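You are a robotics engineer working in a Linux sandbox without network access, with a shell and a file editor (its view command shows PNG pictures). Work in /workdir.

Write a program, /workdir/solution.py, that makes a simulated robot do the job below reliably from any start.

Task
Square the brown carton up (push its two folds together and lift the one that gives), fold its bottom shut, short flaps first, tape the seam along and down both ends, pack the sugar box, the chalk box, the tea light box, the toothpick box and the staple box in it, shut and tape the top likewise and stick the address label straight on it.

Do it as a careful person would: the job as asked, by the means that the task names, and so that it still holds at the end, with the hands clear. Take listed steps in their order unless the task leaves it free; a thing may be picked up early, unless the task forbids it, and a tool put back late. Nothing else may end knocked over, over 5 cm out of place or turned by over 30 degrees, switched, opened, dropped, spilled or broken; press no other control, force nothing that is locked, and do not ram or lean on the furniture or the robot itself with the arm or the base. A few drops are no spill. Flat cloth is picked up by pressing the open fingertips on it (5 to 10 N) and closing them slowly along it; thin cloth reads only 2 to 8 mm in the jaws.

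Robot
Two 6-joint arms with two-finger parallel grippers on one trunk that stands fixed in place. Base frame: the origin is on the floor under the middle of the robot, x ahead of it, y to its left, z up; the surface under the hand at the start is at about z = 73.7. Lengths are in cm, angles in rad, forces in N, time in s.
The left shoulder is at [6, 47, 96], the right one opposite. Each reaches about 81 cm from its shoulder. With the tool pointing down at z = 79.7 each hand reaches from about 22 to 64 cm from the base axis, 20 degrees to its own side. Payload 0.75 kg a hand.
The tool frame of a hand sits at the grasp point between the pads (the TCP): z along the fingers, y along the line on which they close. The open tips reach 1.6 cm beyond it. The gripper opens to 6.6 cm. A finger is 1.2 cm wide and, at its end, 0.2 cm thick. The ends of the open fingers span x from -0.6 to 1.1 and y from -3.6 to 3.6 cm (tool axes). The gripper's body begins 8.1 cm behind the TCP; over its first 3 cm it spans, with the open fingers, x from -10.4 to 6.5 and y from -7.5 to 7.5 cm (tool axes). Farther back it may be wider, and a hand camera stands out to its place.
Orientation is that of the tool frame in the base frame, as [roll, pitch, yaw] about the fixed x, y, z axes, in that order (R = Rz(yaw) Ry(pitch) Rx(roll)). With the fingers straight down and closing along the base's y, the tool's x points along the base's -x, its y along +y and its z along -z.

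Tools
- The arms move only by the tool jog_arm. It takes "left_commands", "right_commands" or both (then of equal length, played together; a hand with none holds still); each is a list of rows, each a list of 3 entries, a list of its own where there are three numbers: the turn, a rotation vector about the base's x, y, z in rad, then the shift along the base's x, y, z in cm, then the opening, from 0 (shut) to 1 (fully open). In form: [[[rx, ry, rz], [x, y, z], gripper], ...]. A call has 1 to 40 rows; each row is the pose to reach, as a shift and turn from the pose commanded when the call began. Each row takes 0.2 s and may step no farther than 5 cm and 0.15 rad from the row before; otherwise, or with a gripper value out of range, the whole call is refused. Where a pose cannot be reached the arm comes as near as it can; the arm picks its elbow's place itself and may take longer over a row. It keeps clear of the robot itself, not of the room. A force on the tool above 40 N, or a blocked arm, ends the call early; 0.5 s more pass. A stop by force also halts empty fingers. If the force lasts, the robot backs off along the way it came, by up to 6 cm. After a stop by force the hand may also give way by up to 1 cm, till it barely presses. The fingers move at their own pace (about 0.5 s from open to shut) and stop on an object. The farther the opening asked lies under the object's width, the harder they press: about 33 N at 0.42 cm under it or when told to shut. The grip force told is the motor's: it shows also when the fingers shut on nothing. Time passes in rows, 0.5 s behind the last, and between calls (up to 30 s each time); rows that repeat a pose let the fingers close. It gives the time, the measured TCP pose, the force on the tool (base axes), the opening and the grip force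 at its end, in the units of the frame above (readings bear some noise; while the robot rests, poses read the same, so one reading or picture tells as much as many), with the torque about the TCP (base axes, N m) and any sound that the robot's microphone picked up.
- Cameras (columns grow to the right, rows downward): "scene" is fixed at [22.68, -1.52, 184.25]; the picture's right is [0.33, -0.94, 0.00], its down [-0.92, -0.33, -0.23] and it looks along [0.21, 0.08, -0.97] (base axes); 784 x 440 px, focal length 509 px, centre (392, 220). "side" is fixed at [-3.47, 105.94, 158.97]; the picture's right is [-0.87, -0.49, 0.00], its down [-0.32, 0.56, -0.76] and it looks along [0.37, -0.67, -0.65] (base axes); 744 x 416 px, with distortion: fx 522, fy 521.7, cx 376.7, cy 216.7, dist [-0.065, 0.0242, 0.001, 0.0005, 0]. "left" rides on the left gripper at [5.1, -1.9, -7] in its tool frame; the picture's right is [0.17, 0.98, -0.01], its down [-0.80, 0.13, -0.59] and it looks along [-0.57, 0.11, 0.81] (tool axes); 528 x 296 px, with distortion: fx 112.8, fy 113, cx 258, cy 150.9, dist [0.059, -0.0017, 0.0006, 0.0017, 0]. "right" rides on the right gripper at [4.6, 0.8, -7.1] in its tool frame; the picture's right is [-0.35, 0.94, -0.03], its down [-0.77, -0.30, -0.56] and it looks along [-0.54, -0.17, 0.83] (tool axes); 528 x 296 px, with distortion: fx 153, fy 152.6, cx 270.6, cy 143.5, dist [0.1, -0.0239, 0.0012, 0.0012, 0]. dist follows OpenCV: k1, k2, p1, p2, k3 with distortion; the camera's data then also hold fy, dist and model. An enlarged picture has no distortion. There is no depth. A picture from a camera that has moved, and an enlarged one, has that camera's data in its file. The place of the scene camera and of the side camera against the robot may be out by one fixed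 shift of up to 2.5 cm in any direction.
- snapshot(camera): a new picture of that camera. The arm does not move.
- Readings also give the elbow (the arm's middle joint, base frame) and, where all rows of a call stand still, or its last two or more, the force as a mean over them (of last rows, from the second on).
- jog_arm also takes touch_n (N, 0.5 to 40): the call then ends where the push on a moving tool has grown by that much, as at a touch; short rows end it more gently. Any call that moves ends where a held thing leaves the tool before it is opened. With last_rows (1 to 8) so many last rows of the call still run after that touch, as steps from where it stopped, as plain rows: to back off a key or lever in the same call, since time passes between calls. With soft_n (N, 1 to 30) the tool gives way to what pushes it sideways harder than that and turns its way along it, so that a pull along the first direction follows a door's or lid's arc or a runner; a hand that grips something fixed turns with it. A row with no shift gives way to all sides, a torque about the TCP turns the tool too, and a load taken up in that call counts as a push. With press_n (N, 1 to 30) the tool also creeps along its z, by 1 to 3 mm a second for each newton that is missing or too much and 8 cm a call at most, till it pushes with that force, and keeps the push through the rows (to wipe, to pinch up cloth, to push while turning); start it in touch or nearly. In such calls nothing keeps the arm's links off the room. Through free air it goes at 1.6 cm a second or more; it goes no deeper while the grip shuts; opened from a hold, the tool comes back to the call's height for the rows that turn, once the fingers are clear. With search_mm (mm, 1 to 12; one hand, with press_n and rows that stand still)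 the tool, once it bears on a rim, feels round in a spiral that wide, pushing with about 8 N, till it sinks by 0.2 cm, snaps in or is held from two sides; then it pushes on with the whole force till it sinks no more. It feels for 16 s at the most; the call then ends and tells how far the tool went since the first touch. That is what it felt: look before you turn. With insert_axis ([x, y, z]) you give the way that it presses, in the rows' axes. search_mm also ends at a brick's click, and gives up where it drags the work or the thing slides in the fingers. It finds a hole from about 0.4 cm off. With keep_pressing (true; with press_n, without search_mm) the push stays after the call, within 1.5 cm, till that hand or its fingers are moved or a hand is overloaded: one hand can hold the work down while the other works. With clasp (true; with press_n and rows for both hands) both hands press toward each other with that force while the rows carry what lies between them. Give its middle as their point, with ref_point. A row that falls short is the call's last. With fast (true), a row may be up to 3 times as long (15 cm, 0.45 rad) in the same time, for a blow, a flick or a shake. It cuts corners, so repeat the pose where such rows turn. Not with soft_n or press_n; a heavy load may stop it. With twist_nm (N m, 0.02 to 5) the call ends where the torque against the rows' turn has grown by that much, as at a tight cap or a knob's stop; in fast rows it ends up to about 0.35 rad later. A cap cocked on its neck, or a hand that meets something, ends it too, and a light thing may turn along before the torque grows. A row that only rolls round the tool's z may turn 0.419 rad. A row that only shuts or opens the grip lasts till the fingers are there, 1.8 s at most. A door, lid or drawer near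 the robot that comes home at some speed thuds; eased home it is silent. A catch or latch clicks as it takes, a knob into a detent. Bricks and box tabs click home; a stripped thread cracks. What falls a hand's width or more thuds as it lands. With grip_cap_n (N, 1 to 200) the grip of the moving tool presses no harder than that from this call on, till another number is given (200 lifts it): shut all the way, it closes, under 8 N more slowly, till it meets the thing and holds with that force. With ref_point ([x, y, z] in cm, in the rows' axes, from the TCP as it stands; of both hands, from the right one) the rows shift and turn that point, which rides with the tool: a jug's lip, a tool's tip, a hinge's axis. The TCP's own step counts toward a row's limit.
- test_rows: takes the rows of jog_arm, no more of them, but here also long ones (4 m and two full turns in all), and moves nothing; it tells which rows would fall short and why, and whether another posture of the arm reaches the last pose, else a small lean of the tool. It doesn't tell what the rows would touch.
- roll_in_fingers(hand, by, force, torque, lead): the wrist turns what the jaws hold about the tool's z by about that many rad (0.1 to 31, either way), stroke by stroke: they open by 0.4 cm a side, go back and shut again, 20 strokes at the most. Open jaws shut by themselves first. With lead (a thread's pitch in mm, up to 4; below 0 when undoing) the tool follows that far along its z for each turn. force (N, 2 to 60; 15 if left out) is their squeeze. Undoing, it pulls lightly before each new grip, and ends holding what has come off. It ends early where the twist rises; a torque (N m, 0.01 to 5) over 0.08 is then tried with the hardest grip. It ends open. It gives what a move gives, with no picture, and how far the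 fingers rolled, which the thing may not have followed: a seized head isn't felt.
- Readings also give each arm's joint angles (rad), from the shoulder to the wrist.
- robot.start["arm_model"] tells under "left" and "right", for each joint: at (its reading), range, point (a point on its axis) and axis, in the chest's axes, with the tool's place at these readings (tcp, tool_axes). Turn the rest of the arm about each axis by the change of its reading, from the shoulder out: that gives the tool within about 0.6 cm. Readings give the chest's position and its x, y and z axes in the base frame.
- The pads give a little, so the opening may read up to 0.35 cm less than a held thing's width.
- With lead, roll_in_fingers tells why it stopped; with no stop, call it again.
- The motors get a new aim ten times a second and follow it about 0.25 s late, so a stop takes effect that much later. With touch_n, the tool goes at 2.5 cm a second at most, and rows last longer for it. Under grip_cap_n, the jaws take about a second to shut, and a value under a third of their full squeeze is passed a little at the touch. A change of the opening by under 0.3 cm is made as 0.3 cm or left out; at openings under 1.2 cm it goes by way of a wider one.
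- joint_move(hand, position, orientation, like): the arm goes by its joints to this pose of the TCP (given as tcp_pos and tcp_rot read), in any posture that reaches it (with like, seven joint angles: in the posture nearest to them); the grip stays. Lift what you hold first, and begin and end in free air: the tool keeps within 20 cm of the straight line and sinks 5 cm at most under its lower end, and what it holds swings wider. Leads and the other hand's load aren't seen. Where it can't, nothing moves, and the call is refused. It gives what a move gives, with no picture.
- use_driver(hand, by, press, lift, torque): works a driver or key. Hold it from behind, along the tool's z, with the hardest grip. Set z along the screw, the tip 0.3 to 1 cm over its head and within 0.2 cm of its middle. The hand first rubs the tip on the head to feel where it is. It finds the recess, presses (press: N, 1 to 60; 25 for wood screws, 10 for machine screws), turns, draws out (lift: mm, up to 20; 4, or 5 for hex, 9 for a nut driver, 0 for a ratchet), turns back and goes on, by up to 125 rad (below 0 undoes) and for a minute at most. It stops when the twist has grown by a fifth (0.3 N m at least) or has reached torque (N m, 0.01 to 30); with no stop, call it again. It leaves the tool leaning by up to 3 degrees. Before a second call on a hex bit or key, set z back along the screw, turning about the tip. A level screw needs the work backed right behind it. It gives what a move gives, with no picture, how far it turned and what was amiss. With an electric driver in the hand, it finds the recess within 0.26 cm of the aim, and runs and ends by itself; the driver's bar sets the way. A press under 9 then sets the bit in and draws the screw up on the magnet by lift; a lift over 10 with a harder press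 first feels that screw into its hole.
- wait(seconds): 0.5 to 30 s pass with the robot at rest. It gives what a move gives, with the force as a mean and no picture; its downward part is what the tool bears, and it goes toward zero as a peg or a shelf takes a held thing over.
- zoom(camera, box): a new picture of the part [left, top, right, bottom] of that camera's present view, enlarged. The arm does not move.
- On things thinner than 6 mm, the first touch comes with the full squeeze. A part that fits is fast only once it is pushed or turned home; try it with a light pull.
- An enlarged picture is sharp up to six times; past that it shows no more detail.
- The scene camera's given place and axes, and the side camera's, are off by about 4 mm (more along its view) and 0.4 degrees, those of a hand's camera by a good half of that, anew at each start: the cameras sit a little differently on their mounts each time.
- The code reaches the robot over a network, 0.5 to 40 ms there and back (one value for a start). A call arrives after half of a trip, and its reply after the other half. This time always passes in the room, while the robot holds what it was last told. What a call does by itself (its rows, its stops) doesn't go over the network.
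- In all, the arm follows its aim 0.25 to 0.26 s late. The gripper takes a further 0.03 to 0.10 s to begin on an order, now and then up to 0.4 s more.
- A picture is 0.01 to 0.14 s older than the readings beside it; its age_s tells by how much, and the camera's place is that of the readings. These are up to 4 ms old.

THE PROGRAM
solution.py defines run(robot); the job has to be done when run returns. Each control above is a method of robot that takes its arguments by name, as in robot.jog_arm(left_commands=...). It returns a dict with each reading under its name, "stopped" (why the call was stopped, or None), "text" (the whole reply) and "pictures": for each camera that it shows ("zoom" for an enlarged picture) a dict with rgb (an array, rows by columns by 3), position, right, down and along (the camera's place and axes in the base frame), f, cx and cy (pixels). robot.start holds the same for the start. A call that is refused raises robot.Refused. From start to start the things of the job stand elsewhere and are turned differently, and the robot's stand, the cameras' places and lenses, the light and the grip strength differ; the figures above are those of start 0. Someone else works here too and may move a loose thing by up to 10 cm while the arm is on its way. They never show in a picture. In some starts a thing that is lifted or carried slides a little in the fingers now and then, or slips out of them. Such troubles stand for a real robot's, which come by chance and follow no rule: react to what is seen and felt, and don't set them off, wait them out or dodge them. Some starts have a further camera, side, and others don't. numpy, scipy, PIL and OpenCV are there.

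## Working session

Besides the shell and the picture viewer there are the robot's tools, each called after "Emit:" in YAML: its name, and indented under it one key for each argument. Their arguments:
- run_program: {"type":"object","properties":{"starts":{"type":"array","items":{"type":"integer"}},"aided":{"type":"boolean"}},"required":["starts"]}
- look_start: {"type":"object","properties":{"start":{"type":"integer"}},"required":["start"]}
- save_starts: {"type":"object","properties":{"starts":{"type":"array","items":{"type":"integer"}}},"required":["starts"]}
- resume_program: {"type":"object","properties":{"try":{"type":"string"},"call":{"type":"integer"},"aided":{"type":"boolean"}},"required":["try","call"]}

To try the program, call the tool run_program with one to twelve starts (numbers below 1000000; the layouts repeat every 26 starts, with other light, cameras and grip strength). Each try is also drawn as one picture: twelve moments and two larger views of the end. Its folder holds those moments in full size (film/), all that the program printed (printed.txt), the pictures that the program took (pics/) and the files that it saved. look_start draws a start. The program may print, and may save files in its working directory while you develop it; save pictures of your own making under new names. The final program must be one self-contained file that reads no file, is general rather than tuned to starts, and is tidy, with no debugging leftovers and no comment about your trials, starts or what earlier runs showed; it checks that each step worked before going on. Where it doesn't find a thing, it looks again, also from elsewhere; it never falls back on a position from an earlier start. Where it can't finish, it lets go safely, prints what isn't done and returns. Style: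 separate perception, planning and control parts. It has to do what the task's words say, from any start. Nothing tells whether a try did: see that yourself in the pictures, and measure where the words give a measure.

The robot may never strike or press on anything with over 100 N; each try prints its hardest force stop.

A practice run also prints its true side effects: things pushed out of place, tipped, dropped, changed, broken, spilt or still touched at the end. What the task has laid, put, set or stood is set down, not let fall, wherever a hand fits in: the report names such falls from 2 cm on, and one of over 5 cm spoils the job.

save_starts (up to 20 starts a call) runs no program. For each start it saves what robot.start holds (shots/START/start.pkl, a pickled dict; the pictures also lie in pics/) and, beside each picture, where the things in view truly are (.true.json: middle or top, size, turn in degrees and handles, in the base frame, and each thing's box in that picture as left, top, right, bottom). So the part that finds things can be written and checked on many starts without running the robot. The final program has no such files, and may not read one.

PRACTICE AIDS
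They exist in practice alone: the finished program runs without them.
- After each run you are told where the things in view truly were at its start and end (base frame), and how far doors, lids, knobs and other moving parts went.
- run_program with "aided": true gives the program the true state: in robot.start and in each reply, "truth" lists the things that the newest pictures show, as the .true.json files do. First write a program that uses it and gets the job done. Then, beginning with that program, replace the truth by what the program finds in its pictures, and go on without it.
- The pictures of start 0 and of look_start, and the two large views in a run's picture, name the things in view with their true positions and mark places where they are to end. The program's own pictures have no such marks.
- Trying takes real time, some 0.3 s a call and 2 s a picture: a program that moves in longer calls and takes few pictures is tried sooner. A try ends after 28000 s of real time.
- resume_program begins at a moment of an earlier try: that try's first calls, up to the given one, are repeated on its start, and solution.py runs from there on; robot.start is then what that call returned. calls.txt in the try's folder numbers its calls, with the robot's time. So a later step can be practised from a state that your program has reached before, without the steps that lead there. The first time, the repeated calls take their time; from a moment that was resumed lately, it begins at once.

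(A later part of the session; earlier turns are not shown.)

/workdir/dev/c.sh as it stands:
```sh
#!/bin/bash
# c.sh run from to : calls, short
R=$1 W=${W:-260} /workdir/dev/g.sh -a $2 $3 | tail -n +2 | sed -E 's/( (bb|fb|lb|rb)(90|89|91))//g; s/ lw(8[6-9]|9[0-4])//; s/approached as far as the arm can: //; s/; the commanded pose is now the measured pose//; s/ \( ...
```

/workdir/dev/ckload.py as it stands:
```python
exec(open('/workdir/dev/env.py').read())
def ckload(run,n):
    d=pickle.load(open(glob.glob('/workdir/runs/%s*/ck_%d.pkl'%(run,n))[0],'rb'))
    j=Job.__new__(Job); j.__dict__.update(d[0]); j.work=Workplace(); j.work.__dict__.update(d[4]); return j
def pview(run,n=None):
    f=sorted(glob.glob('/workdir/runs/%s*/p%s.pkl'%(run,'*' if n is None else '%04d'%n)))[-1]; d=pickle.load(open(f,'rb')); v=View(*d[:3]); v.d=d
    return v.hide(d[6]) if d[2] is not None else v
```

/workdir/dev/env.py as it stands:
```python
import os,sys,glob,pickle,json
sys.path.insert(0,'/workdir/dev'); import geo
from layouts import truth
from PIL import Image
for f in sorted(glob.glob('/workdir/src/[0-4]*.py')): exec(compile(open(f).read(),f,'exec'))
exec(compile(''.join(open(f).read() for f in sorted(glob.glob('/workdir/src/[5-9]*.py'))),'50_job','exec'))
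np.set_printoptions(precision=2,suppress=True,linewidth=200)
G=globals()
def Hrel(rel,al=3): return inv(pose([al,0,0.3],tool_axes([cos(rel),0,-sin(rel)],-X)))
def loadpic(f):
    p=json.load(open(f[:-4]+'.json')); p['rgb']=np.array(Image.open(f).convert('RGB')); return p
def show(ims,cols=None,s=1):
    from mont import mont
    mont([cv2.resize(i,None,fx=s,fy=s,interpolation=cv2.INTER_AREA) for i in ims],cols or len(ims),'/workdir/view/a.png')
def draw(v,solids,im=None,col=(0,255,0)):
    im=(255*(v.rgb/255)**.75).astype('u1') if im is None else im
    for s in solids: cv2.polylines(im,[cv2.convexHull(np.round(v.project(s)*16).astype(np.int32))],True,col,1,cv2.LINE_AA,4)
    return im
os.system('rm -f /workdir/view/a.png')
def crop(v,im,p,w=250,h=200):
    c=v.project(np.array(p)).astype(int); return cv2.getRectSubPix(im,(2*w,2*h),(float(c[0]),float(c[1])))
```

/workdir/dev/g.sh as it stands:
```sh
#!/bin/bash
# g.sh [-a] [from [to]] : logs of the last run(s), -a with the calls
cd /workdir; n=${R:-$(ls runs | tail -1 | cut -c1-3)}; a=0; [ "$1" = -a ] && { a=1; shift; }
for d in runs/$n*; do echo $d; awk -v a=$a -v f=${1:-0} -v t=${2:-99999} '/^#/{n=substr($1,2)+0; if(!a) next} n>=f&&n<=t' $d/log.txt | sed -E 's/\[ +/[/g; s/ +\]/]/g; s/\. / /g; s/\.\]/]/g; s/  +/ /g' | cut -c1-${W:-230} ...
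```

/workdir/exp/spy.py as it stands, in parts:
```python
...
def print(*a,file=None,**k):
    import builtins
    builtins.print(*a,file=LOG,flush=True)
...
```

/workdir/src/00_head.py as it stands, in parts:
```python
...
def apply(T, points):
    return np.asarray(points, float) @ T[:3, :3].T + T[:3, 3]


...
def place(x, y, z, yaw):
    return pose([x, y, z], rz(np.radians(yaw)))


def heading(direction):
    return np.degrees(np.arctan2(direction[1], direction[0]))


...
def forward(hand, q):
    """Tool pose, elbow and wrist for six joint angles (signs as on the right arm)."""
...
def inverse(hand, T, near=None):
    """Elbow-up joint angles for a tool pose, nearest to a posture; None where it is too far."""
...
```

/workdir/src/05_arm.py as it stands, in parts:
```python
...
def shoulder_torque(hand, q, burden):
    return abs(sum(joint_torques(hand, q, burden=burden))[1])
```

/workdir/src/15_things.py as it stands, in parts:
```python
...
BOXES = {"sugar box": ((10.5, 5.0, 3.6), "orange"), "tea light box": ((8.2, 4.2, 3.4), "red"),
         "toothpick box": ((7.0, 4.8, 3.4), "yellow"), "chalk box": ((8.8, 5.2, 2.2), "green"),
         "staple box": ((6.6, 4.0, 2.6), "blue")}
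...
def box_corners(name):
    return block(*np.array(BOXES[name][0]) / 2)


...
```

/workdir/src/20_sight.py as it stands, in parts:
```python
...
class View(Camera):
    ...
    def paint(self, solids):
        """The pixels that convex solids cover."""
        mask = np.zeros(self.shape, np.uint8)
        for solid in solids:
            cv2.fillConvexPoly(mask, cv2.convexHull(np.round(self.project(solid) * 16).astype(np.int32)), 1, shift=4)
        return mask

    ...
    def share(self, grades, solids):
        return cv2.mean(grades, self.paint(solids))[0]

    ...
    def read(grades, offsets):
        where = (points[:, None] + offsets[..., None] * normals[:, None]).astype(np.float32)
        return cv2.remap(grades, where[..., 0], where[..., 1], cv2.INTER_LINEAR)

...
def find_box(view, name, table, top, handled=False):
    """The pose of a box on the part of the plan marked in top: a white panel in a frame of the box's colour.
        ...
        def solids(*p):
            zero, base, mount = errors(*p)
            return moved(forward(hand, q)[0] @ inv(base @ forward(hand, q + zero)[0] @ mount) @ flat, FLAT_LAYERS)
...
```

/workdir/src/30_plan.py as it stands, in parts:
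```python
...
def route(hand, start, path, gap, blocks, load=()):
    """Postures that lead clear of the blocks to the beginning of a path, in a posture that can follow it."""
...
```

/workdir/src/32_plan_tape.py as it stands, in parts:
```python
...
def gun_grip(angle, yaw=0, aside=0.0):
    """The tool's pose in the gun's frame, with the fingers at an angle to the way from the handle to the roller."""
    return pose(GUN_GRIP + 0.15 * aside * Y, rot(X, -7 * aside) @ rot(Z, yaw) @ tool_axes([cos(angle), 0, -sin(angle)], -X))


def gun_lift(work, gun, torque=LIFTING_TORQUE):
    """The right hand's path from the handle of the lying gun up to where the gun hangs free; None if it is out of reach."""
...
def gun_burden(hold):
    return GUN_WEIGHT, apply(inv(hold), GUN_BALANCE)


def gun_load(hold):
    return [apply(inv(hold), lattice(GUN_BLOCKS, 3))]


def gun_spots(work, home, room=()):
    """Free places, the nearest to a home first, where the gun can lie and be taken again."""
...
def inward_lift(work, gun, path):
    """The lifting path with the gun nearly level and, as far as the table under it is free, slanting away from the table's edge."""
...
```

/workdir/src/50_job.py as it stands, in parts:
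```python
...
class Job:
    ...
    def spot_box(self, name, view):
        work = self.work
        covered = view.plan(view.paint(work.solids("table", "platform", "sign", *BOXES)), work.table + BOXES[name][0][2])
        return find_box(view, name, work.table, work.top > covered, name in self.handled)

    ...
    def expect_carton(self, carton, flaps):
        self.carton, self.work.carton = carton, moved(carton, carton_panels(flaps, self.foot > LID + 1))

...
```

View /workdir/view/a.png

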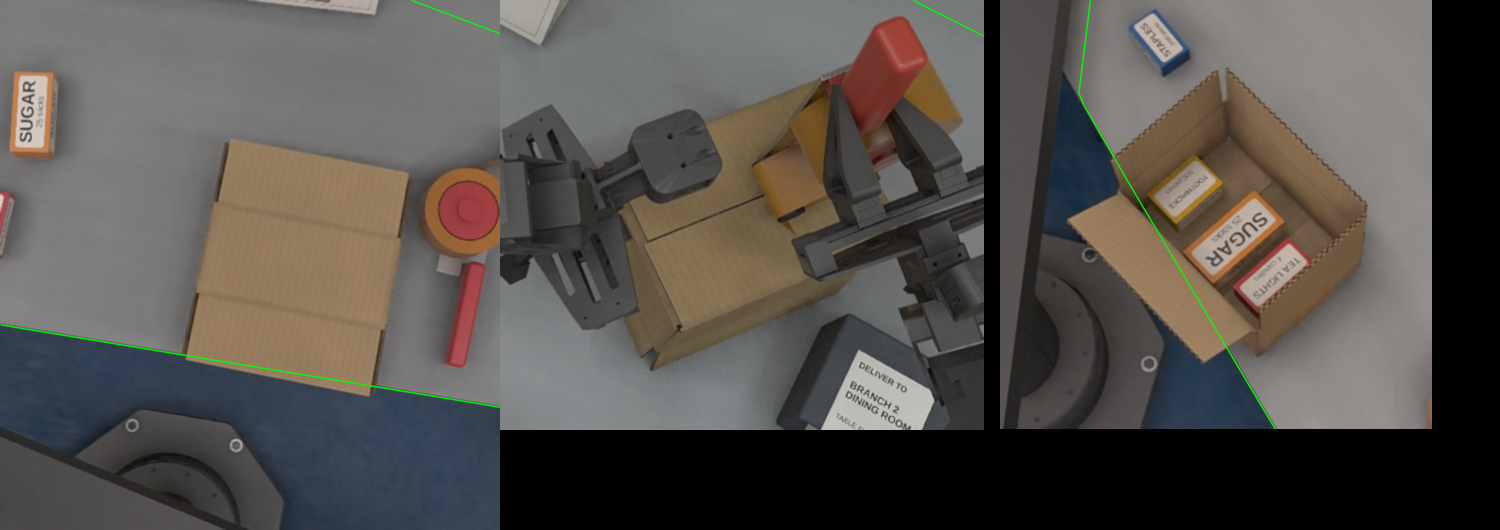

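```bash
cd /workdir && sed -n 7,90p src/20_sight.py; awk '/^def (largest_patch|find_box|fit_carton)/{p=1} /^def /&&!/^def (largest_patch|find_box|fit_carton)/{p=0} p' src/20_sight.py; sed -n '/^class Sight/,$p' src/20_sight.py
```

```text
HUES = {"red": (-14, 14), "orange": (17, 36), "yellow": (35, 60), "green": (85, 160), "blue": (200, 240)}


def ramp(values, low, high):
    return np.clip((values - low) / (high - low), 0, 1).astype(np.float32)


class Camera:
    def __init__(self, picture, correction):
        self.position = apply(correction, picture["position"])
        self.axes = np.array([picture["right"], picture["down"], picture["along"]]) @ correction[:3, :3].T
        self.focal, self.centre = picture["f"], np.array([picture["cx"], picture["cy"]]) - 0.5

    def project(self, points):
        seen = (np.asarray(points) - self.position) @ self.axes.T
        return self.centre + self.focal * seen[..., :2] / np.maximum(seen[..., 2:], 1)


class View(Camera):
    """A picture with its camera, each pixel graded by how much it looks like each colour of the workplace."""

    def __init__(self, picture, correction=pose(), grey=None):
        super().__init__(picture, correction)
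        self.rgb = cv2.GaussianBlur(picture["rgb"].astype(np.float32), (0, 0), 0.7)
        self.shape = self.rgb.shape[:2]
        self.open = picture["rgb"].any(axis=2).astype(np.float32)
        self.grey = self.table_grey() if grey is None else grey
        hue, depth, light = cv2.split(cv2.cvtColor(self.rgb / self.grey, cv2.COLOR_RGB2HSV))

        def tint(low, high, least, strength=depth):
            return ramp(np.abs(wrap(hue - (low + high) / 2)), (high - low) / 2 + 3, (high - low) / 2 - 1) \
                * ramp(strength, least - 0.06, least + 0.06) * ramp(light, 0.2, 0.35)

        pale, under_glare = ramp(depth, 0.29, 0.19), depth * np.maximum(light, 1)
        self.light, self.depth = light, depth
        self.tinge = {name: tint(*span, 0.22, under_glare) for name, span in HUES.items()}
        self.colour = {"red": tint(*HUES["red"], 0.35, under_glare), "amber": tint(17, 58, 0.54),
                       "brown": tint(19, 44, 0.25, under_glare),
                       "white": pale * ramp(light, 1.2, 1.45), "dark": ramp(depth, 0.35, 0.25) * ramp(light, 0.75, 0.6),
                       "table": pale * ramp(light, 0.6, 0.78) * ramp(light, 1.45, 1.2)}

    def table_grey(self):
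        """The colour of the table top, which fills most of the space in front of the robot."""
        points = np.array([[x, y, 74.0] for x in range(28, 70) for y in range(-55, 55)])
        points = points[(points - self.position) @ self.axes[2] > 1]
        points = points[np.linalg.norm(points - self.position, axis=1) < 15 + 2 * (self.position[2] - 74)]
        columns, rows = self.project(points).round().astype(int).T
        shown = (columns >= 0) & (columns < self.shape[1]) & (rows >= 0) & (rows < self.shape[0])
        pixels = self.rgb[rows[shown], columns[shown]] if shown.sum() > 30 else self.rgb.reshape(-1, 3)
        depth = np.ptp(pixels, axis=1) / (pixels.max(axis=1) + 1)
        pixels = pixels[depth <= max(0.25, np.percentile(depth, 10))] + 0.5
        light = pixels.mean(axis=1)
        grey = np.median(pixels[(light >= np.percentile(light, 40)) & (light <= np.percentile(light, 80))], axis=0)
        for _ in range(2):
            off = np.maximum(np.ptp(pixels / grey, axis=1) / 0.2, np.abs((pixels / grey).mean(axis=1) - 1) / 0.3)
            grey = np.median(pixels[off <= max(1, off.min())], axis=0)
        return grey

    def paint(self, solids):
        """The pixels that convex solids cover."""
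        mask = np.zeros(self.shape, np.uint8)
        for solid in solids:
            cv2.fillConvexPoly(mask, cv2.convexHull(np.round(self.project(solid) * 16).astype(np.int32)), 1, shift=4)
        return mask

    def hide(self, solids, margin=0.7):
        """Marks what lies behind these solids as unseen."""
        self.open = self.open * (1 - self.paint([(solid[:, None] + block(*[margin] * 3)).reshape(-1, 3) for solid in solids]))
        return self

    def share(self, grades, solids):
        return cv2.mean(grades, self.paint(solids))[0]

    def total(self, grades, solids):
        mask = self.paint(solids)
        return cv2.mean(grades, mask)[0] * cv2.countNonZero(mask)

    def plan(self, grades, z):
        """The grades as seen straight from above, on the cells of the table plan."""
        pixels = self.project(np.dstack([PLAN, np.full(PLAN.shape[:2], z)])).astype(np.float32)
        return cv2.remap(grades, pixels[..., 0], pixels[..., 1], cv2.INTER_LINEAR)


CELL = 0.25
def find_box(view, name, table, top, handled=False):
    """The pose of a box on the part of the plan marked in top: a white panel in a frame of the box's colour.

    A box that has been handled may show its plain underside instead.
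    """
    (length, width, height), colour = BOXES[name]
    own, white = (view.plan(grades, table + height) * top for grades in (view.tinge[colour], view.colour["white"]))
    for panel, least in ((white, 0.42), (own, 0.7))[:1 + handled]:
        match, x, y, yaw = search([(own, rim(length / 2, width / 2, 0.5)), (panel, [block(length / 2 - 0.8, width / 2 - 0.8, 0)]),
                                   (1 - np.maximum(own, white), rim(length / 2 + 2, width / 2 + 2, 1))], range(0, 180, 10))
        if match > least:
            return fit_box(view, name, place(x, y, table + height / 2, yaw))
    return None


def fit_carton(view, guess, shape, spread=()):
    """The pose of the opened carton near a guess, and the further numbers that its shape takes. None if it isn't there."""
    rest, grades = [0] * len(spread), (2 * view.colour["brown"] - view.colour["amber"] - 1) * view.open
    solids = shape(*rest)
    x, y, yaw = climb(lambda x, y, yaw: view.total(grades, moved(guess @ place(x, y, 0, yaw), solids)), [0, 0, 0], [3, 3, 8], 1)
    guess = guess @ place(x, y, 0, yaw)
    sighting = card_sighting(view, lambda x, y, yaw, *more: moved(guess @ place(x, y, 0, yaw), shape(*more)))
    (x, y, yaw, *more), agreed = align([sighting], [2, 2, 6, *spread])
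    found = guess @ place(x, y, 0, yaw)
    card = (view.colour["brown"] - 4 * view.colour["table"] * (1 - view.colour["brown"])) * view.open
    return (found, more) if agreed > 25 and view.total(card, moved(found, shape(*more))) > 0 else None


def largest_patch(mask):
    parts = ndimage.label(cv2.morphologyEx(mask.astype(np.uint8), cv2.MORPH_OPEN, np.ones((7, 7))))[0]
    return PLAN[parts == np.bincount(parts[parts > 0], minlength=2)[1:].argmax() + 1]


class Sight:
    """Takes the pictures."""

    def __init__(self, robot, arms):
        self.robot, self.arms, self.picture, self.correction = robot, arms, robot.start["pictures"]["scene"], pose()
        self.grey = View(self.picture).grey
        self.frames = both(lambda hand: [0, 0, *robot.start["pictures"][hand]["rgb"].shape[1::-1]])

    def from_hand(self, hand):
        return View(self.robot.zoom(camera=hand, box=self.frames[hand])["pictures"]["zoom"], self.arms.camera_correction(hand))

    def look(self, points, margin=5.0, detail=0.12):
        """A scene view of the points and a margin, with so many cm to a pixel at most, pieced together if need be."""
        camera, size = Camera(self.picture, self.correction), np.array(self.picture["rgb"].shape[1::-1])
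        points = np.vstack(points)
        per_cm, pixels = camera.focal / np.linalg.norm(points.mean(axis=0) - camera.position), camera.project(points)
        low = np.clip(pixels.min(axis=0) - margin * per_cm, 0, size - 20)
        high = np.clip(pixels.max(axis=0) + margin * per_cm, low + 20, size)
        scale = np.clip(max(1 / (per_cm * detail), np.min(size / (high - low + 5))), 1, 6)
        tile, extent = np.round(size / scale), tuple(np.ceil((high - low) * scale).astype(int).tolist())
        centre = (camera.centre + 0.5 - low) * scale
        whole = dict(self.picture, rgb=np.zeros((*extent[::-1], 3), np.uint8), f=camera.focal * scale, cx=centre[0], cy=centre[1])
        counts = np.ceil((high - low) / (tile - 3)).astype(int)
        for index in np.ndindex(*counts):
            corner = np.clip(np.round(low + (high - low) * (np.array(index) + 0.5) / counts - tile / 2), 0, size - tile)
            part = self.robot.zoom(camera="scene", box=[int(edge) for edge in (*corner, *(corner + tile))])["pictures"]["zoom"]
            k = whole["f"] / part["f"]
            onto = [[k, 0, whole["cx"] - 0.5 - k * (part["cx"] - 0.5)], [0, k, whole["cy"] - 0.5 - k * (part["cy"] - 0.5)]]
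            cv2.warpAffine(np.ascontiguousarray(part["rgb"]), np.array(onto), extent, whole["rgb"],
                           borderMode=cv2.BORDER_TRANSPARENT)
        return View(whole, self.correction, self.grey).hide(self.arms.solids())
```

```bash
cd /workdir && dev/c.sh 138_start41 296 322 | cut -c1-230; cat > /tmp/a.py <<'E'
exec(open('/workdir/dev/ckload.py').read())
ims=[]
j=ckload('138_start92',449)
v=pview('138_start92',619); t=v.d[3].get('chalk box'); ims.append(draw(v,[apply(place(27.3,41,76.1,150),box_corners('chalk box'))]))
for n in (305,311):
    try: v=pview('138_start41',n); ims.append(draw(v,[]))
    except Exception: pass
show(ims)
E
python3 /tmp/a.py
```

```text
#296 r [47.6 -17.3 100.7] e [0 -.1 -.4] F [1 2 -8] o 2.2 | bb52 fb52 lb87 rb87 C[33.3 -.6 86.4] -44 91
#297 r [42.2 -32 106.3] e [0 -.2 -.3] F [6 2 -2] o 2.2 | bb52 fb52 ft-6 rb87 C[33.3 -.6 86.4] -44 91
#298 r [43.7 -31.5 115] e [.2 -.2 -.7] F [4 2 -4] o 2.2 | fb52 rb87 C[33.3 -.6 86.4] -44 91
#299 r [43.3 -31.5 122] e [.1 0 -.3] F [-2 -2 -3] o 2.2 | fb52 rb87 C[33.3 -.6 86.4] -44 91
#300 r [43.3 -31.5 122] e [.1 0 -.3] F [-3 0 -3] o 2.2 | fb52 rb87 C[33.3 -.6 86.4] -44 91
#301 l [32.2 5.8 102.4] e [-.2 0 .1] F [0 1 2] o 6.6 r [62.6 -16.6 112.6] e [.2 0 -.3] F [-4 -3 -4] o 2.2 | bb52 fb52 lb87 rb87 C[33.3 -.6 86.4] -44 91
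#302 l [31.9 6 94.3] e [-.4 .2 -.1] F [0 -2 3] o 6.6 | bb63 fb52 lb88 rb88 C[33.6 -.3 86.9] -44 93
#303 l [31.5 6.2 90.8] e [-.8 .3 -1.1] F [0 -2 6] o 6.6 | bb88 fb52 lb98 C[34.1 .9 86.4] -46 91
#304 r [62.3 -21.1 91.2] e [-.1 -.2 -.3] F [1 0 -2] o 2.2 | bb88 fb52 lb99 C[34.1 .9 86.4] -46 91
 fit#305 [4.2 2] 2 [-3 0 0 0 0] err 1.0 .5 -4 | bb88 fb52 lb99
#307 r [64.4 -14.9 88.4] e [-.2 .1 -.5] F [-5 -2 -2] o 2.2 | bb88 fb52 lb99 C[34.1 .9 86.4] -46 91
#308 r [63 -13 88] e [-1 1.4 -.5] F [3 -1 -2] o 2.2 | bb87 fb52 ft-6 lb99 C[33.5 2 86.4] -46 91
 !308 heard: rip
#309 r [62.5 -13.5 87.1] e [-.3 -.1 -1.5] F [9 0 -9] o 2.2 | bb87 fb52 ft-6 lb99 C[33.5 2 86.4] -46 91
 !309 heard: rip
#310 r [62.4 -13.5 89.6] e [-.1 -.3 -.8] F [10 -1 -10] o 2.2 | bb87 fb52 ft-6 lb99 C[33.5 2.1 86.4] -46 91
 !310 heard: rip
#311 r [62.4 -13.5 91.1] e [-.2 -.3 -.9] F [8 -1 -10] o 2.2 | bb87 fb52 ft-6 lb99 C[33.5 2.1 86.4] -46 91
 !311 heard: rip
rrRR
#312 r [64.3 -14.9 91.2] e [.3 -.4 -.3] F [-5 -3 -2] o 2.2 | bb87 fb52 ft-6 lb99 C[33.5 2.1 86.4] -46 91
#313 r [46.8 1.1 112.2] e [.2 -.1 -1] F [1 1 -8] o 2.2 | bb87 fb52 ft-6 lb99 C[33.5 2.1 86.4] -46 91
#315 r [46.9 1 111.8] e [.1 -.1 -.2] F [0 -1 1] o 2.2 | fb53 ft-6 lb100 C[33.5 2 86.4] -46 91
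#316 r [46.9 1 111.8] e [.2 -.2 -.1] F [0 0 4] o 2.2 | fb54 ft-6 lb100 C[33.5 2 86.4] -46 91
#317 r [46.9 1 111.8] e [.2 -.2 .1] F [-3 -2 6] o 2.2 | fb54 ft-6 lb100 C[33.5 2 86.4] -46 91
#318 r [46.9 1 111.7] e [.2 -.2 .4] F [-1 -1 6] o 2.2 | fb54 ft-6 lb100 C[33.5 2 86.4] -46 91
#319 r [46.9 1 111.7] e [.2 -.2 .7] F [0 -1 8] o 2.2 | fb54 ft-6 lb100 C[33.5 2 86.4] -46 91
#320 r [46.9 .9 111.8] e [.2 -.2 1.1] F [0 -1 9] o 2.2 | fb54 ft-6 lb100 C[33.5 2 86.4] -46 91
#321 r [45.8 1.9 111.7] e [1 -1 1.3] F [0 -5 8] o 2.2 | fb53 ft-6 lb100 C[33.5 2 86.4] -46 91
#322 r [45.2 2.7 111.6] e [2.4 -2.1 1.5] F [1 -8 13] o 2.2 | fb53 ft-6 lb100 C[33.5 2 86.4] -46 91
```

View /workdir/view/a.png

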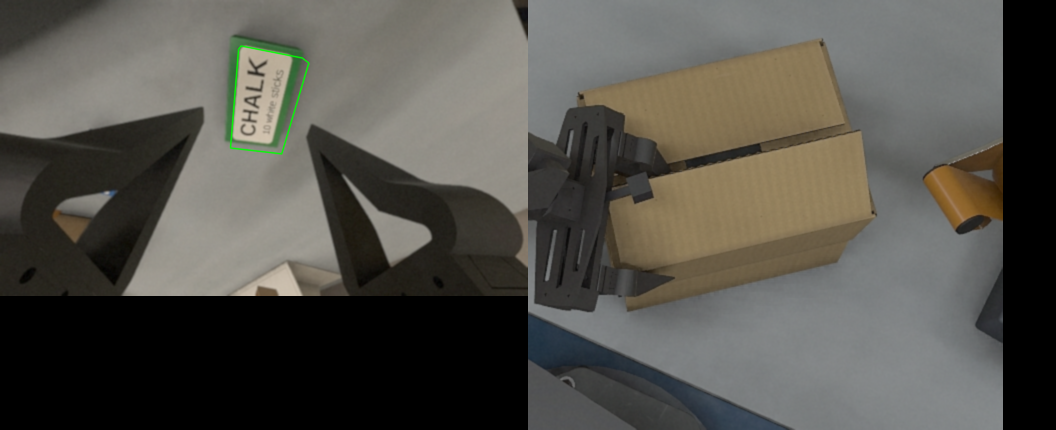

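```bash
cd /workdir && dev/c.sh 138_start41 253 296 | cut -c1-170 | awk '{k=$0; sub(/.*C\[/,"",k); if(k!=p) print; p=k}'; cat > /tmp/a.py <<'E'
exec(open('/workdir/dev/ckload.py').read())
j=ckload('138_start92',449); w=j.work
_s=search
def search(*a): r=_s(*a); print('search',np.round(r,2)); return r
j.expect_carton(place(38.5,-1,w.table+5.4,47),(0,0,-60,0))
v=pview('138_start92',619); name='chalk box'
print(v.grey, j.spot_box(name,v), find_box(v,name,w.table,w.top))
T=place(27.3,41,76.1,150); s=[apply(T,box_corners(name)*[.7,.6,0]+[0,0,1.1])]
print(v.share(v.light,s),v.share(v.colour['white'],s),v.share(v.depth,s))
g=lambda a:np.dstack([(255*a).astype('u1')]*3)
show([g(v.colour['white']),g(v.tinge['green']),g(v.paint(w.solids("table", "platform", "sign", *BOXES)))],s=.7)
E
python3 /tmp/a.py; awk '/^def (search|fit_box|rim|card_sighting|align)/{p=1} /^def /&&!/^def (search|fit_box|rim|card_sighting|align)/{p=0} p' src/20_sight.py
```

```text
#261 r [51.6 -29 87] e [6.5 -14.7 4.5] F [-4 -1 1] o 4.8 | bb52 fb53 rb87 C[32.3 -4.1 86.5] -44 92
#262 r [45.1 -14.2 82.8] e [-.1 0 .2] F [-3 -2 1] o 4.8 | bb52 fb53 rb87 C[32.1 -3.8 86.5] -44 92
#265 r [47.8 -11.1 81.2] e [1.7 1.2 4.6] F [-12 -13 35] o 4.8 | fb52 ft-20 rb92 C[34 -1.5 86.1] -44 90
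#266 r [45.2 -14 82.4] e [0 -.1 -.2] F [5 3 -3] o 4.8 | fb52 ft-4 rb87 C[32.7 -2.6 86.5] -44 91
#279 r [48 -11.4 81] e [1.8 1 4.4] F [-11 -13 35] o 4.8 | fb52 ft-20 rb87 C[34.6 -.6 86.1] -44 90
#280 r [45.4 -14 82.2] e [.1 -.1 -.3] F [4 3 -3] o 4.8 | fb52 ft-6 rb87 C[33.6 -1.6 86.4] -44 91
#293 r [46.2 -12.6 76.5] e [0 -.3 -.1] F [-3 -2 2] o 4.8 | fb52 ft-6 rb87 C[33.5 -.9 86.4] -44 91
#294 r [46.4 -12.1 74.7] e [0 -.3 -.2] F [-4 -3 2] o 4.8 | bt-35 fb52 ft-6 rb87 C[33.4 -.7 86.4] -44 91
#295 r [46.6 -12 74.8] e [.2 -.1 -.1] F [-3 -4 4] o 2.3 | bt-35 fb52 ft-6 rb87 C[33.3 -.6 86.4] -44 91
search [  0.69  26.5   40.75 150.  ]
search [  0.69  26.5   40.75 150.  ]
[128.84 125.33 115.78] None None
1.1596748041770628 0.37737995085615916 0.15147515763160774
def search(parts, yaws):
    """The match, place and yaw at which all parts of a thing, each a plan of its colour and solids, match best."""
    found = []
    for yaw in yaws:
        match = np.prod([np.maximum(coverage(plan, solids, yaw), 0) for plan, solids in parts], axis=0)
        cell = np.unravel_index(match.argmax(), match.shape)
        found.append((match[cell] ** (1 / len(parts)), *PLAN[cell], yaw))
    return max(found)


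def align(sightings, spread, reaches=(2.0, 1.0, 0.5)):
    """The numbers, each likely within its spread, for which outlines best follow the edges in the pictures.

    Each sighting is a view, the grades of a thing and of its background, and a function from the numbers to solids.
    Also returns how many cm of outline agree.
    """
    numbers, spread = np.zeros(len(spread)), np.asarray(spread, float)
    for reach in reaches:
        traces = [(trace(view, own, other, model(*numbers), reach), model) for view, own, other, model in sightings]

        def misses(trial):
            return np.concatenate([miss(model(*trial)) for miss, model in traces])

        def costs(trial):
            miss = misses(trial) / (0.3 * reach)
            return np.concatenate([np.sign(miss) * np.sqrt(np.log1p(miss ** 2)), 2 * trial / spread])

        numbers = optimize.least_squares(costs, numbers, x_scale=spread, xtol=1e-3, ftol=1e-4).x
    return numbers, 0.5 * np.sum(np.abs(misses(numbers)) < 0.25)


def rim(x, y, width):
    """Four strips along the inside of a rectangle's edge."""
    return [block((s * x, s * (x - width)), y, 0) for s in (1, -1)] + [block(x, (s * y, s * (y - width)), 0) for s in (1, -1)]


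def fit_box(view, name, guess):
    own = view.tinge[BOXES[name][1]]
    grades, corners = 2 * own + 1.5 * view.colour["white"] + view.colour["dark"] - 1, box_corners(name)

    def T(x, y, yaw):
        return pose(guess[:3, 3] + [x, y, 0], rz(np.radians(yaw)) @ guess[:3, :3])

    found = T(*climb(lambda *p: view.total(grades, [apply(T(*p), corners)]), [0, 0, 0], [0.6, 0.6, 6]))
    return found if view.share(own, [apply(found, corners)]) > 0.08 \
        and view.share(grades, [apply(found, corners)]) > 0.2 else None


def card_sighting(view, model):
    return view, view.colour["brown"], (1 - view.colour["brown"]) * ramp(view.light, 0.45, 0.65), model
```

View /workdir/view/a.png

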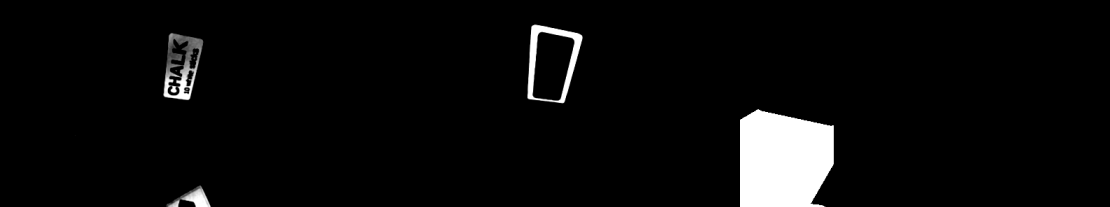

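```bash
cd /workdir && dev/c.sh 138_start38 648 662 | cut -c1-200; cat src/40_arms.py | sed -n 7,200p
```

```text
#651 r [52.8 -43 82.2] e [0 .2 .2] F [0 0 2] o 4.8 | L[39 1.6 84.4] 55 t0 C[45.7 10.3 79.1] 53
#652 r [52.8 -43.1 82.1] e [0 .1 0] F [1 -1 2] o 4.8 | L[39 1.6 84.4] 55 t0 C[45.7 10.3 79.1] 53
#654 r [55 -41.6 76.6] e [-.1 -.2 -.1] F [-5 0 2] o 4.8 | L[39 1.6 84.4] 55 t0 C[45.7 10.3 79.1] 53
#655 r [55.7 -41 75] e [-.1 -.2 -.1] F [-4 0 3] o 4.8 | L[39 1.6 84.4] 55 t0 C[45.7 10.3 79.1] 53
#656 r [55.8 -40.9 75] e [0 -.1 -.1] F [-3 0 3] o 2.4 | L[39 1.6 84.4] 55 t0 C[45.7 10.3 79.1] 53
#657 r [69.6 -36.6 100.9] e [0 -.2 -.6] F [-8 -1 -5] o 2.2 | L[39 1.6 84.4] 55 t0 C[45.7 10.3 79.1] 53
#658 r [67.4 -36.5 97.9] e [26.1 -15.7 -3.2] F [-7 -1 -5] o 2.2 | L[39 1.6 84.4] 55 t0 C[45.7 10.3 79.1] 53
 !658 stopped in row 5 (right hand): the force on the tool passed its limit at 40 N (the reading
#659 | L[39 1.6 84.4] 55 t0 C[45.7 10.3 79.1] 53
Trying again: stopped in row 5 (right hand): the force on the tool passed its limit at 40 N (the readings are from after the stop).
#660 l [9.8 76 106.1] e [-.1 0 0] F [-1 0 -2] o 5.0 r [67.2 -36.6 97] e [0 -0 0] F [1 0 -4] o 2.2 | L[39 1.6 84.4] 55 t0 C[45.7 10.3 79.1] 53
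#661 l [9.8 75.9 106.1] e [0 -0 0] F [0 0 0] o 6.6 | L[39 1.6 84.4] 55 t0 C[45.7 10.3 79.1] 53
#662 r [64.2 -38.3 102.2] e [0 -.1 -.4] F [3 1 -7] o 2.2 | L[39 1.6 84.4] 55 t0 C[45.7 10.3 79.1] 53

class FellShort(Halt):
    """An arm could not take a commanded pose."""


class Arms:
    """Moves the hands to absolute poses, allowing for the errors, sag, friction and softness of the joints."""

    def __init__(self, robot):
        self.robot, self.reading = robot, robot.start
        self.aim, self.sent, self.drag, self.push, self.adrift = {}, {}, {}, {}, both(lambda _: 0.0)
        self.base, self.zero, self.mount = both(lambda _: pose()), both(lambda _: np.zeros(6)), both(lambda _: pose())
        self.trim, self.gap = both(lambda _: np.zeros(6)), both(lambda _: FULL_OPENING)
        self.burden, self.contact = both(lambda _: (0.0, TIP)), both(lambda _: TIP)
        for hand in HANDS:
            self.restart(hand)

    def restart(self, hand):
        """Commands the pose that the hand has, so that rows count from a known pose again."""
        self.sent[hand] = T = raised(self.as_read(hand), 0.5)
        try:
            self.call("joint_move", hand=hand, position=T[:3, 3].tolist(), like=list(self.reading[hand + "_joint angles"]),
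                      orientation=Rotation.from_matrix(T[:3, :3]).as_euler("xyz").tolist())
        except Halt:
            self.sent[hand] = self.as_read(hand)
        self.aim[hand], self.adrift[hand] = self.pose(hand), 0.0
        self.drag[hand], self.trim[hand], self.push[hand] = np.zeros(6), np.zeros(6), np.zeros(3)

    def call(self, control, **arguments):
        try:
            self.reading = getattr(self.robot, control)(**arguments)
        except self.robot.Refused as refusal:
            raise Halt(f"the robot refused a move ({refusal})") from refusal
        if self.reading["stopped"]:
            raise Halt(self.reading["stopped"].split(";")[0])

    def rows_played(self, rows):
        """How many rows of the last call were played: one that falls short is the last. A hand may stray a little by that."""
        short = re.search(r"(left|right) hand out of reach.*?row (\d+).*?short by ([\d.]+) cm and ([\d.]+) rad",
                          self.reading["text"])
        if short:
            self.adrift[short[1]] += 0.1 + float(short[3]) + 8 * float(short[4])
            if self.adrift[short[1]] < 1.2:
                return int(short[2])
        if "out of reach" in self.reading["text"]:
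            raise FellShort("an arm fell short of its pose")
        return rows

    def as_read(self, hand):
        return pose(self.reading[hand + "_tcp_pos"], Rotation.from_euler("xyz", self.reading[hand + "_tcp_rot"]).as_matrix())

    def joints(self, hand):
        return np.delete(self.reading[hand + "_joint angles"], 2) * MIRROR[hand] + self.zero[hand]

    def pose(self, hand):
        return self.base[hand] @ forward(hand, self.joints(hand))[0]

    def solve(self, hand, T, near):
        """The joint angles for a pose, or for the nearest one if it is a little too far."""
        own = inv(self.base[hand]) @ T
        span = apply(own, -HAND_LENGTH * Z) - SHOULDER[hand]
        q = inverse(hand, pose(-np.clip(np.linalg.norm(span) - 60.2, 0, 2) * unit(span)) @ own, near)
        if q is None:
            raise Halt(f"the {hand} hand cannot reach {T[:3, 3].round()}")
        return q

    def tip(self, hand):
        return apply(self.pose(hand), TIP)

    def opening(self, hand):
        return self.reading[hand + "_opening"]

    def force(self, hand):
        return np.array(self.reading[hand + "_force"])

    def overshoot(self, hand):
        """How far the hand's point of contact is from where it is aimed."""
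        return apply(self.pose(hand), self.contact[hand]) - apply(self.aim[hand], self.contact[hand])

    def heard(self):
        return "".join(line for line in self.reading["text"].splitlines() if line.startswith("heard"))

    def camera_correction(self, hand):
        return self.pose(hand) @ self.mount[hand] @ inv(self.as_read(hand))

    def solids(self):
        return [apply(self.base[hand], solid) for hand in HANDS
                for solid in arm_solids(hand, self.joints(hand), self.opening(hand))]

    def commands(self, hand, path, pushes):
        """The poses to command so that the hand follows a path and pushes with the given forces."""
        poses, before = [], self.solve(hand, self.aim[hand], self.joints(hand))
        for T, push in zip(path, pushes):
            q = self.solve(hand, T, before)
            own, extra = joint_torques(hand, q, push, self.contact[hand], self.burden[hand])
            band = JOINT_DRAG + JOINT_DRAG_UNDER_LOAD * np.abs(own + extra)
            self.drag[hand] = np.clip(self.drag[hand] + 2 * (q - before), -band, band)
            sent = q - self.zero[hand] + JOINT_SAG * own + extra / JOINT_STIFFNESS + self.drag[hand] + self.trim[hand]
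            sent[4] = np.copysign(max(abs(sent[4]), 0.025), sent[4])  # a wrist that is quite straight has no definite roll
            poses.append(off_platform(forward(hand, sent)[0], round(max(self.gap[hand], self.opening(hand))), self.contact[hand]))
            before = q
        return poses

    def follow(self, **routes):
        """Moves each of the arms through a list of postures."""
        rows = max(map(len, routes.values()))
        for hand in routes:
            self.trim[hand] = np.zeros(6)
        self.play({hand: ([self.base[hand] @ forward(hand, route[min(row, len(route) - 1)])[0] for row in range(rows)],
                          [0 * Z] * rows) for hand, route in routes.items()}, {})

    def move(self, left=None, right=None, gap=None, push=None, speed=15.0, turn=32.0, hold=0, **options):
        """Moves the hands together through a pose or a list of poses each.

        gap gives new finger openings in cm, push the forces that the fingertips build up on the way, both by hand.
        """
        gap, push = gap or {}, push or {}
        goals = {hand: [T] if isinstance(T, np.ndarray) else list(T) for hand, T in zip(HANDS, (left, right)) if T is not None}
        legs = max(map(len, goals.values()), default=1)
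        for hand in (*gap, *push):
            goals.setdefault(hand, [self.aim[hand]] * legs)
        self.gap.update(gap)
        ramp = max([np.linalg.norm(push[hand] - self.push[hand]) / 3 for hand in push], default=0) / legs
        paths = {hand: [self.aim[hand]] for hand in goals}
        for leg in range(legs):
            ends = {hand: (paths[hand][-1], goals[hand][leg]) for hand in goals}
            rows = int(np.ceil(max(1, ramp, *(travel_time(A, B, speed, turn) / 0.2 - 1e-6 for A, B in ends.values()))))
            for hand, (A, B) in ends.items():
                paths[hand] += [blend(A, B, (row + 1) / rows) for row in range(rows)]
        plans = {}
        for hand, path in paths.items():
            pushes = list(np.linspace(self.push[hand], push.get(hand, self.push[hand]), len(path)))
            plans[hand] = (path[1:] + path[-1:] * hold, pushes[1:] + pushes[-1:] * hold)
        self.play(plans, options)

    def play(self, plans, options):
        """Sends each hand's path and pushes in as few calls as may be."""
        rows = [{hand: self.sent[hand] for hand in plans}]
        for poses in zip(*(self.commands(hand, *plan) for hand, plan in plans.items())):
            ends = {hand: (rows[-1][hand], T) for hand, T in zip(plans, poses)}
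            parts = int(max(travel_time(A, B, 4.8, 8.3) for A, B in ends.values())) + 1
            rows += [{hand: blend(A, B, (part + 1) / parts) for hand, (A, B) in ends.items()} for part in range(parts)]
        for hand, (path, pushes) in plans.items():
            self.aim[hand], self.sent[hand], self.push[hand] = path[-1], rows[-1][hand], pushes[-1]
        try:
            while len(rows) > 1:
                origin, *batch = rows[:41]
                self.call("jog_arm", **options, **{
                    hand + "_commands": [[rotvec(row[hand] @ inv(origin[hand])).tolist(),
                                          (row[hand] - origin[hand])[:3, 3].tolist(),
                                          float(np.clip(self.gap[hand] / FULL_OPENING, 0,
                                                        1))] for row in batch] for hand in plans})
                rows = rows[self.rows_played(len(batch)):]
        except Halt:
            for hand in plans:
                self.restart(hand)
            raise

    def go(self, hand, goal=None, gap=None, push=None, **options):
        """move for one hand."""
        self.move(**{hand: self.aim[hand] if goal is None else goal}, gap=None if gap is None else {hand: gap},
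                  push=None if push is None else {hand: np.asarray(push, float)}, **options)

    def shift(self, hand, by, **options):
        self.go(hand, pose(by) @ self.aim[hand], **options)

    def bear(self, hand, force, deepest=2.5):
        """Lowers a hand till it bears on something with a force. False if it finds nothing so near."""
        while deepest > 0 and self.force(hand)[2] < force - 1:
            step = np.clip(0.05 * (force - self.force(hand)[2]), 0.15, 0.35)
            self.shift(hand, -step * Z)
            deepest -= step
        return deepest > 0

    def draw_in(self, hand):
        """Bends the elbow of an arm that is stretched too far to lift its burden."""
        route = [self.joints(hand)]
        while shoulder_torque(hand, route[-1], self.burden[hand]) > LIFTING_TORQUE:
            route.append(route[-1] + [0, 0, 0.03, 0, 0, 0])
        if route[1:]:
            self.follow(**{hand: route})

    def settle(self, *hands, within=0.2, tries=3):
        """Corrects the commands of hands in free air till they read what is aimed at."""
        for _ in range(tries):
            off = [hand for hand in hands if np.linalg.norm(self.tip(hand) - apply(self.aim[hand], TIP)) > within]
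            if not off:
                return
            for hand in off:
                q = self.joints(hand)
                self.trim[hand] = self.trim[hand] + 0.8 * (self.solve(hand, self.aim[hand], q) - q)
            self.move(**{hand: self.aim[hand] for hand in off})
```

```bash
cd /workdir && grep -E "^#?65[5-9]" runs/138_start38/log.txt | cut -c1-330; cat > /tmp/a.py <<'E'
exec(open('/workdir/dev/ckload.py').read())
j=ckload('138_start38',642); w=j.work
print(w.gun[:3,3].round(1),heading(w.gun[:3,0]))
p=gun_lift(w,w.gun); s=inward_lift(w,w.gun,p)
for T in s: q=inverse('right',T); print(T[:3,3].round(1),T[:3,2].round(2),q.round(2),[round(shoulder_torque('right',q,gun_burden(gun_grip(a))),1) for a in (0,30,60)])
gun=w.gun; w.gun=None; spot=next(gun_spots(w,j.gun_home)); path=gun_lift(w,spot)[::-1]
for q in route('right',inverse('right',s[-1]),path,0.0,w.solids(),gun_load(gun_grip(25)))[:9]:
    T=forward('right',q)[0]; print(T[:3,3].round(1),T[:3,2].round(2),q.round(2),round(shoulder_torque('right',q,gun_burden(gun_grip(25))),1))
E
python3 /tmp/a.py
```

```text
#655 r [ 55.7 -41.   75. ] e [-0.1 -0.2 -0.1] F [-4  0  3] o 4.8 | L[39.   1.6 84.4] 55 t0 C[45.7 10.3 79.1] 53
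#656 r [ 55.8 -40.9  75. ] e [ 0.  -0.1 -0.1] F [-3  0  3] o 2.4 | L[39.   1.6 84.4] 55 t0 C[45.7 10.3 79.1] 53
#657 r [ 69.6 -36.6 100.9] e [-0.  -0.2 -0.6] F [-8 -1 -5] o 2.2 | L[39.   1.6 84.4] 55 t0 C[45.7 10.3 79.1] 53
#658 r [ 67.4 -36.5  97.9] e [ 26.1 -15.7  -3.2] F [-7 -1 -5] o 2.2 | L[39.   1.6 84.4] 55 t0 C[45.7 10.3 79.1] 53
#659 | L[39.   1.6 84.4] 55 t0 C[45.7 10.3 79.1] 53
[ 50.4 -42.7  76.8] 21.885295644856924
[ 54.4 -41.3  76.4] [ 0.4   0.33 -0.85] [-0.02  0.61  1.88  1.02  0.41  1.76] [np.float64(nan), np.float64(8.8), np.float64(8.8)]
[ 56.1 -43.3  82.4] [ 0.5   0.32 -0.8 ] [-0.07  0.48  1.88  1.01  0.43  1.74] [np.float64(nan), np.float64(8.7), np.float64(8.7)]
[ 60.3 -46.7  88.4] [ 0.68  0.36 -0.64] [-0.17  0.45  1.82  1.35  0.5   1.36] [np.float64(nan), np.float64(9.0), np.float64(9.0)]
[ 67.6 -50.9 102.4] [ 0.68  0.36 -0.64] [-0.23  0.5   1.21  0.73  0.84  2.09] [np.float64(nan), np.float64(10.4), np.float64(10.4)]
[ 67.6 -50.9 102.4] [ 0.68  0.36 -0.64] [-0.23  0.5   1.21  0.73  0.84  2.09] 10.4
[ 66.4 -50.6 105. ] [ 0.7   0.35 -0.62] [-0.23  0.43  1.25  0.73  0.84  2.09] 10.0
[ 65.1 -50.3 107.4] [ 0.71  0.35 -0.61] [-0.23  0.36  1.29  0.73  0.84  2.09] 9.6
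[ 63.7 -50.  109.8] [ 0.73  0.35 -0.59] [-0.23  0.29  1.33  0.73  0.84  2.09] 9.2
[ 63.4 -49.1 109.7] [ 0.72  0.35 -0.6 ] [-0.21  0.28  1.34  0.72  0.85  2.01] 9.2
[ 63.2 -48.3 109.5] [ 0.71  0.35 -0.61] [-0.19  0.27  1.35  0.7   0.85  1.93] 9.1
[ 62.9 -47.4 109.4] [ 0.7   0.35 -0.62] [-0.17  0.27  1.36  0.68  0.85  1.84] 9.1
[ 62.7 -46.6 109.3] [ 0.69  0.36 -0.63] [-0.16  0.26  1.37  0.66  0.85  1.76] 9.0
[ 62.4 -45.7 109.2] [ 0.68  0.36 -0.64] [-0.14  0.25  1.38  0.64  0.85  1.67] 9.0/workdir/src/00_head.py:35: RuntimeWarning: invalid value encountered in divide
  return v / np.linalg.norm(v, axis=-1, keepdims=True)
```

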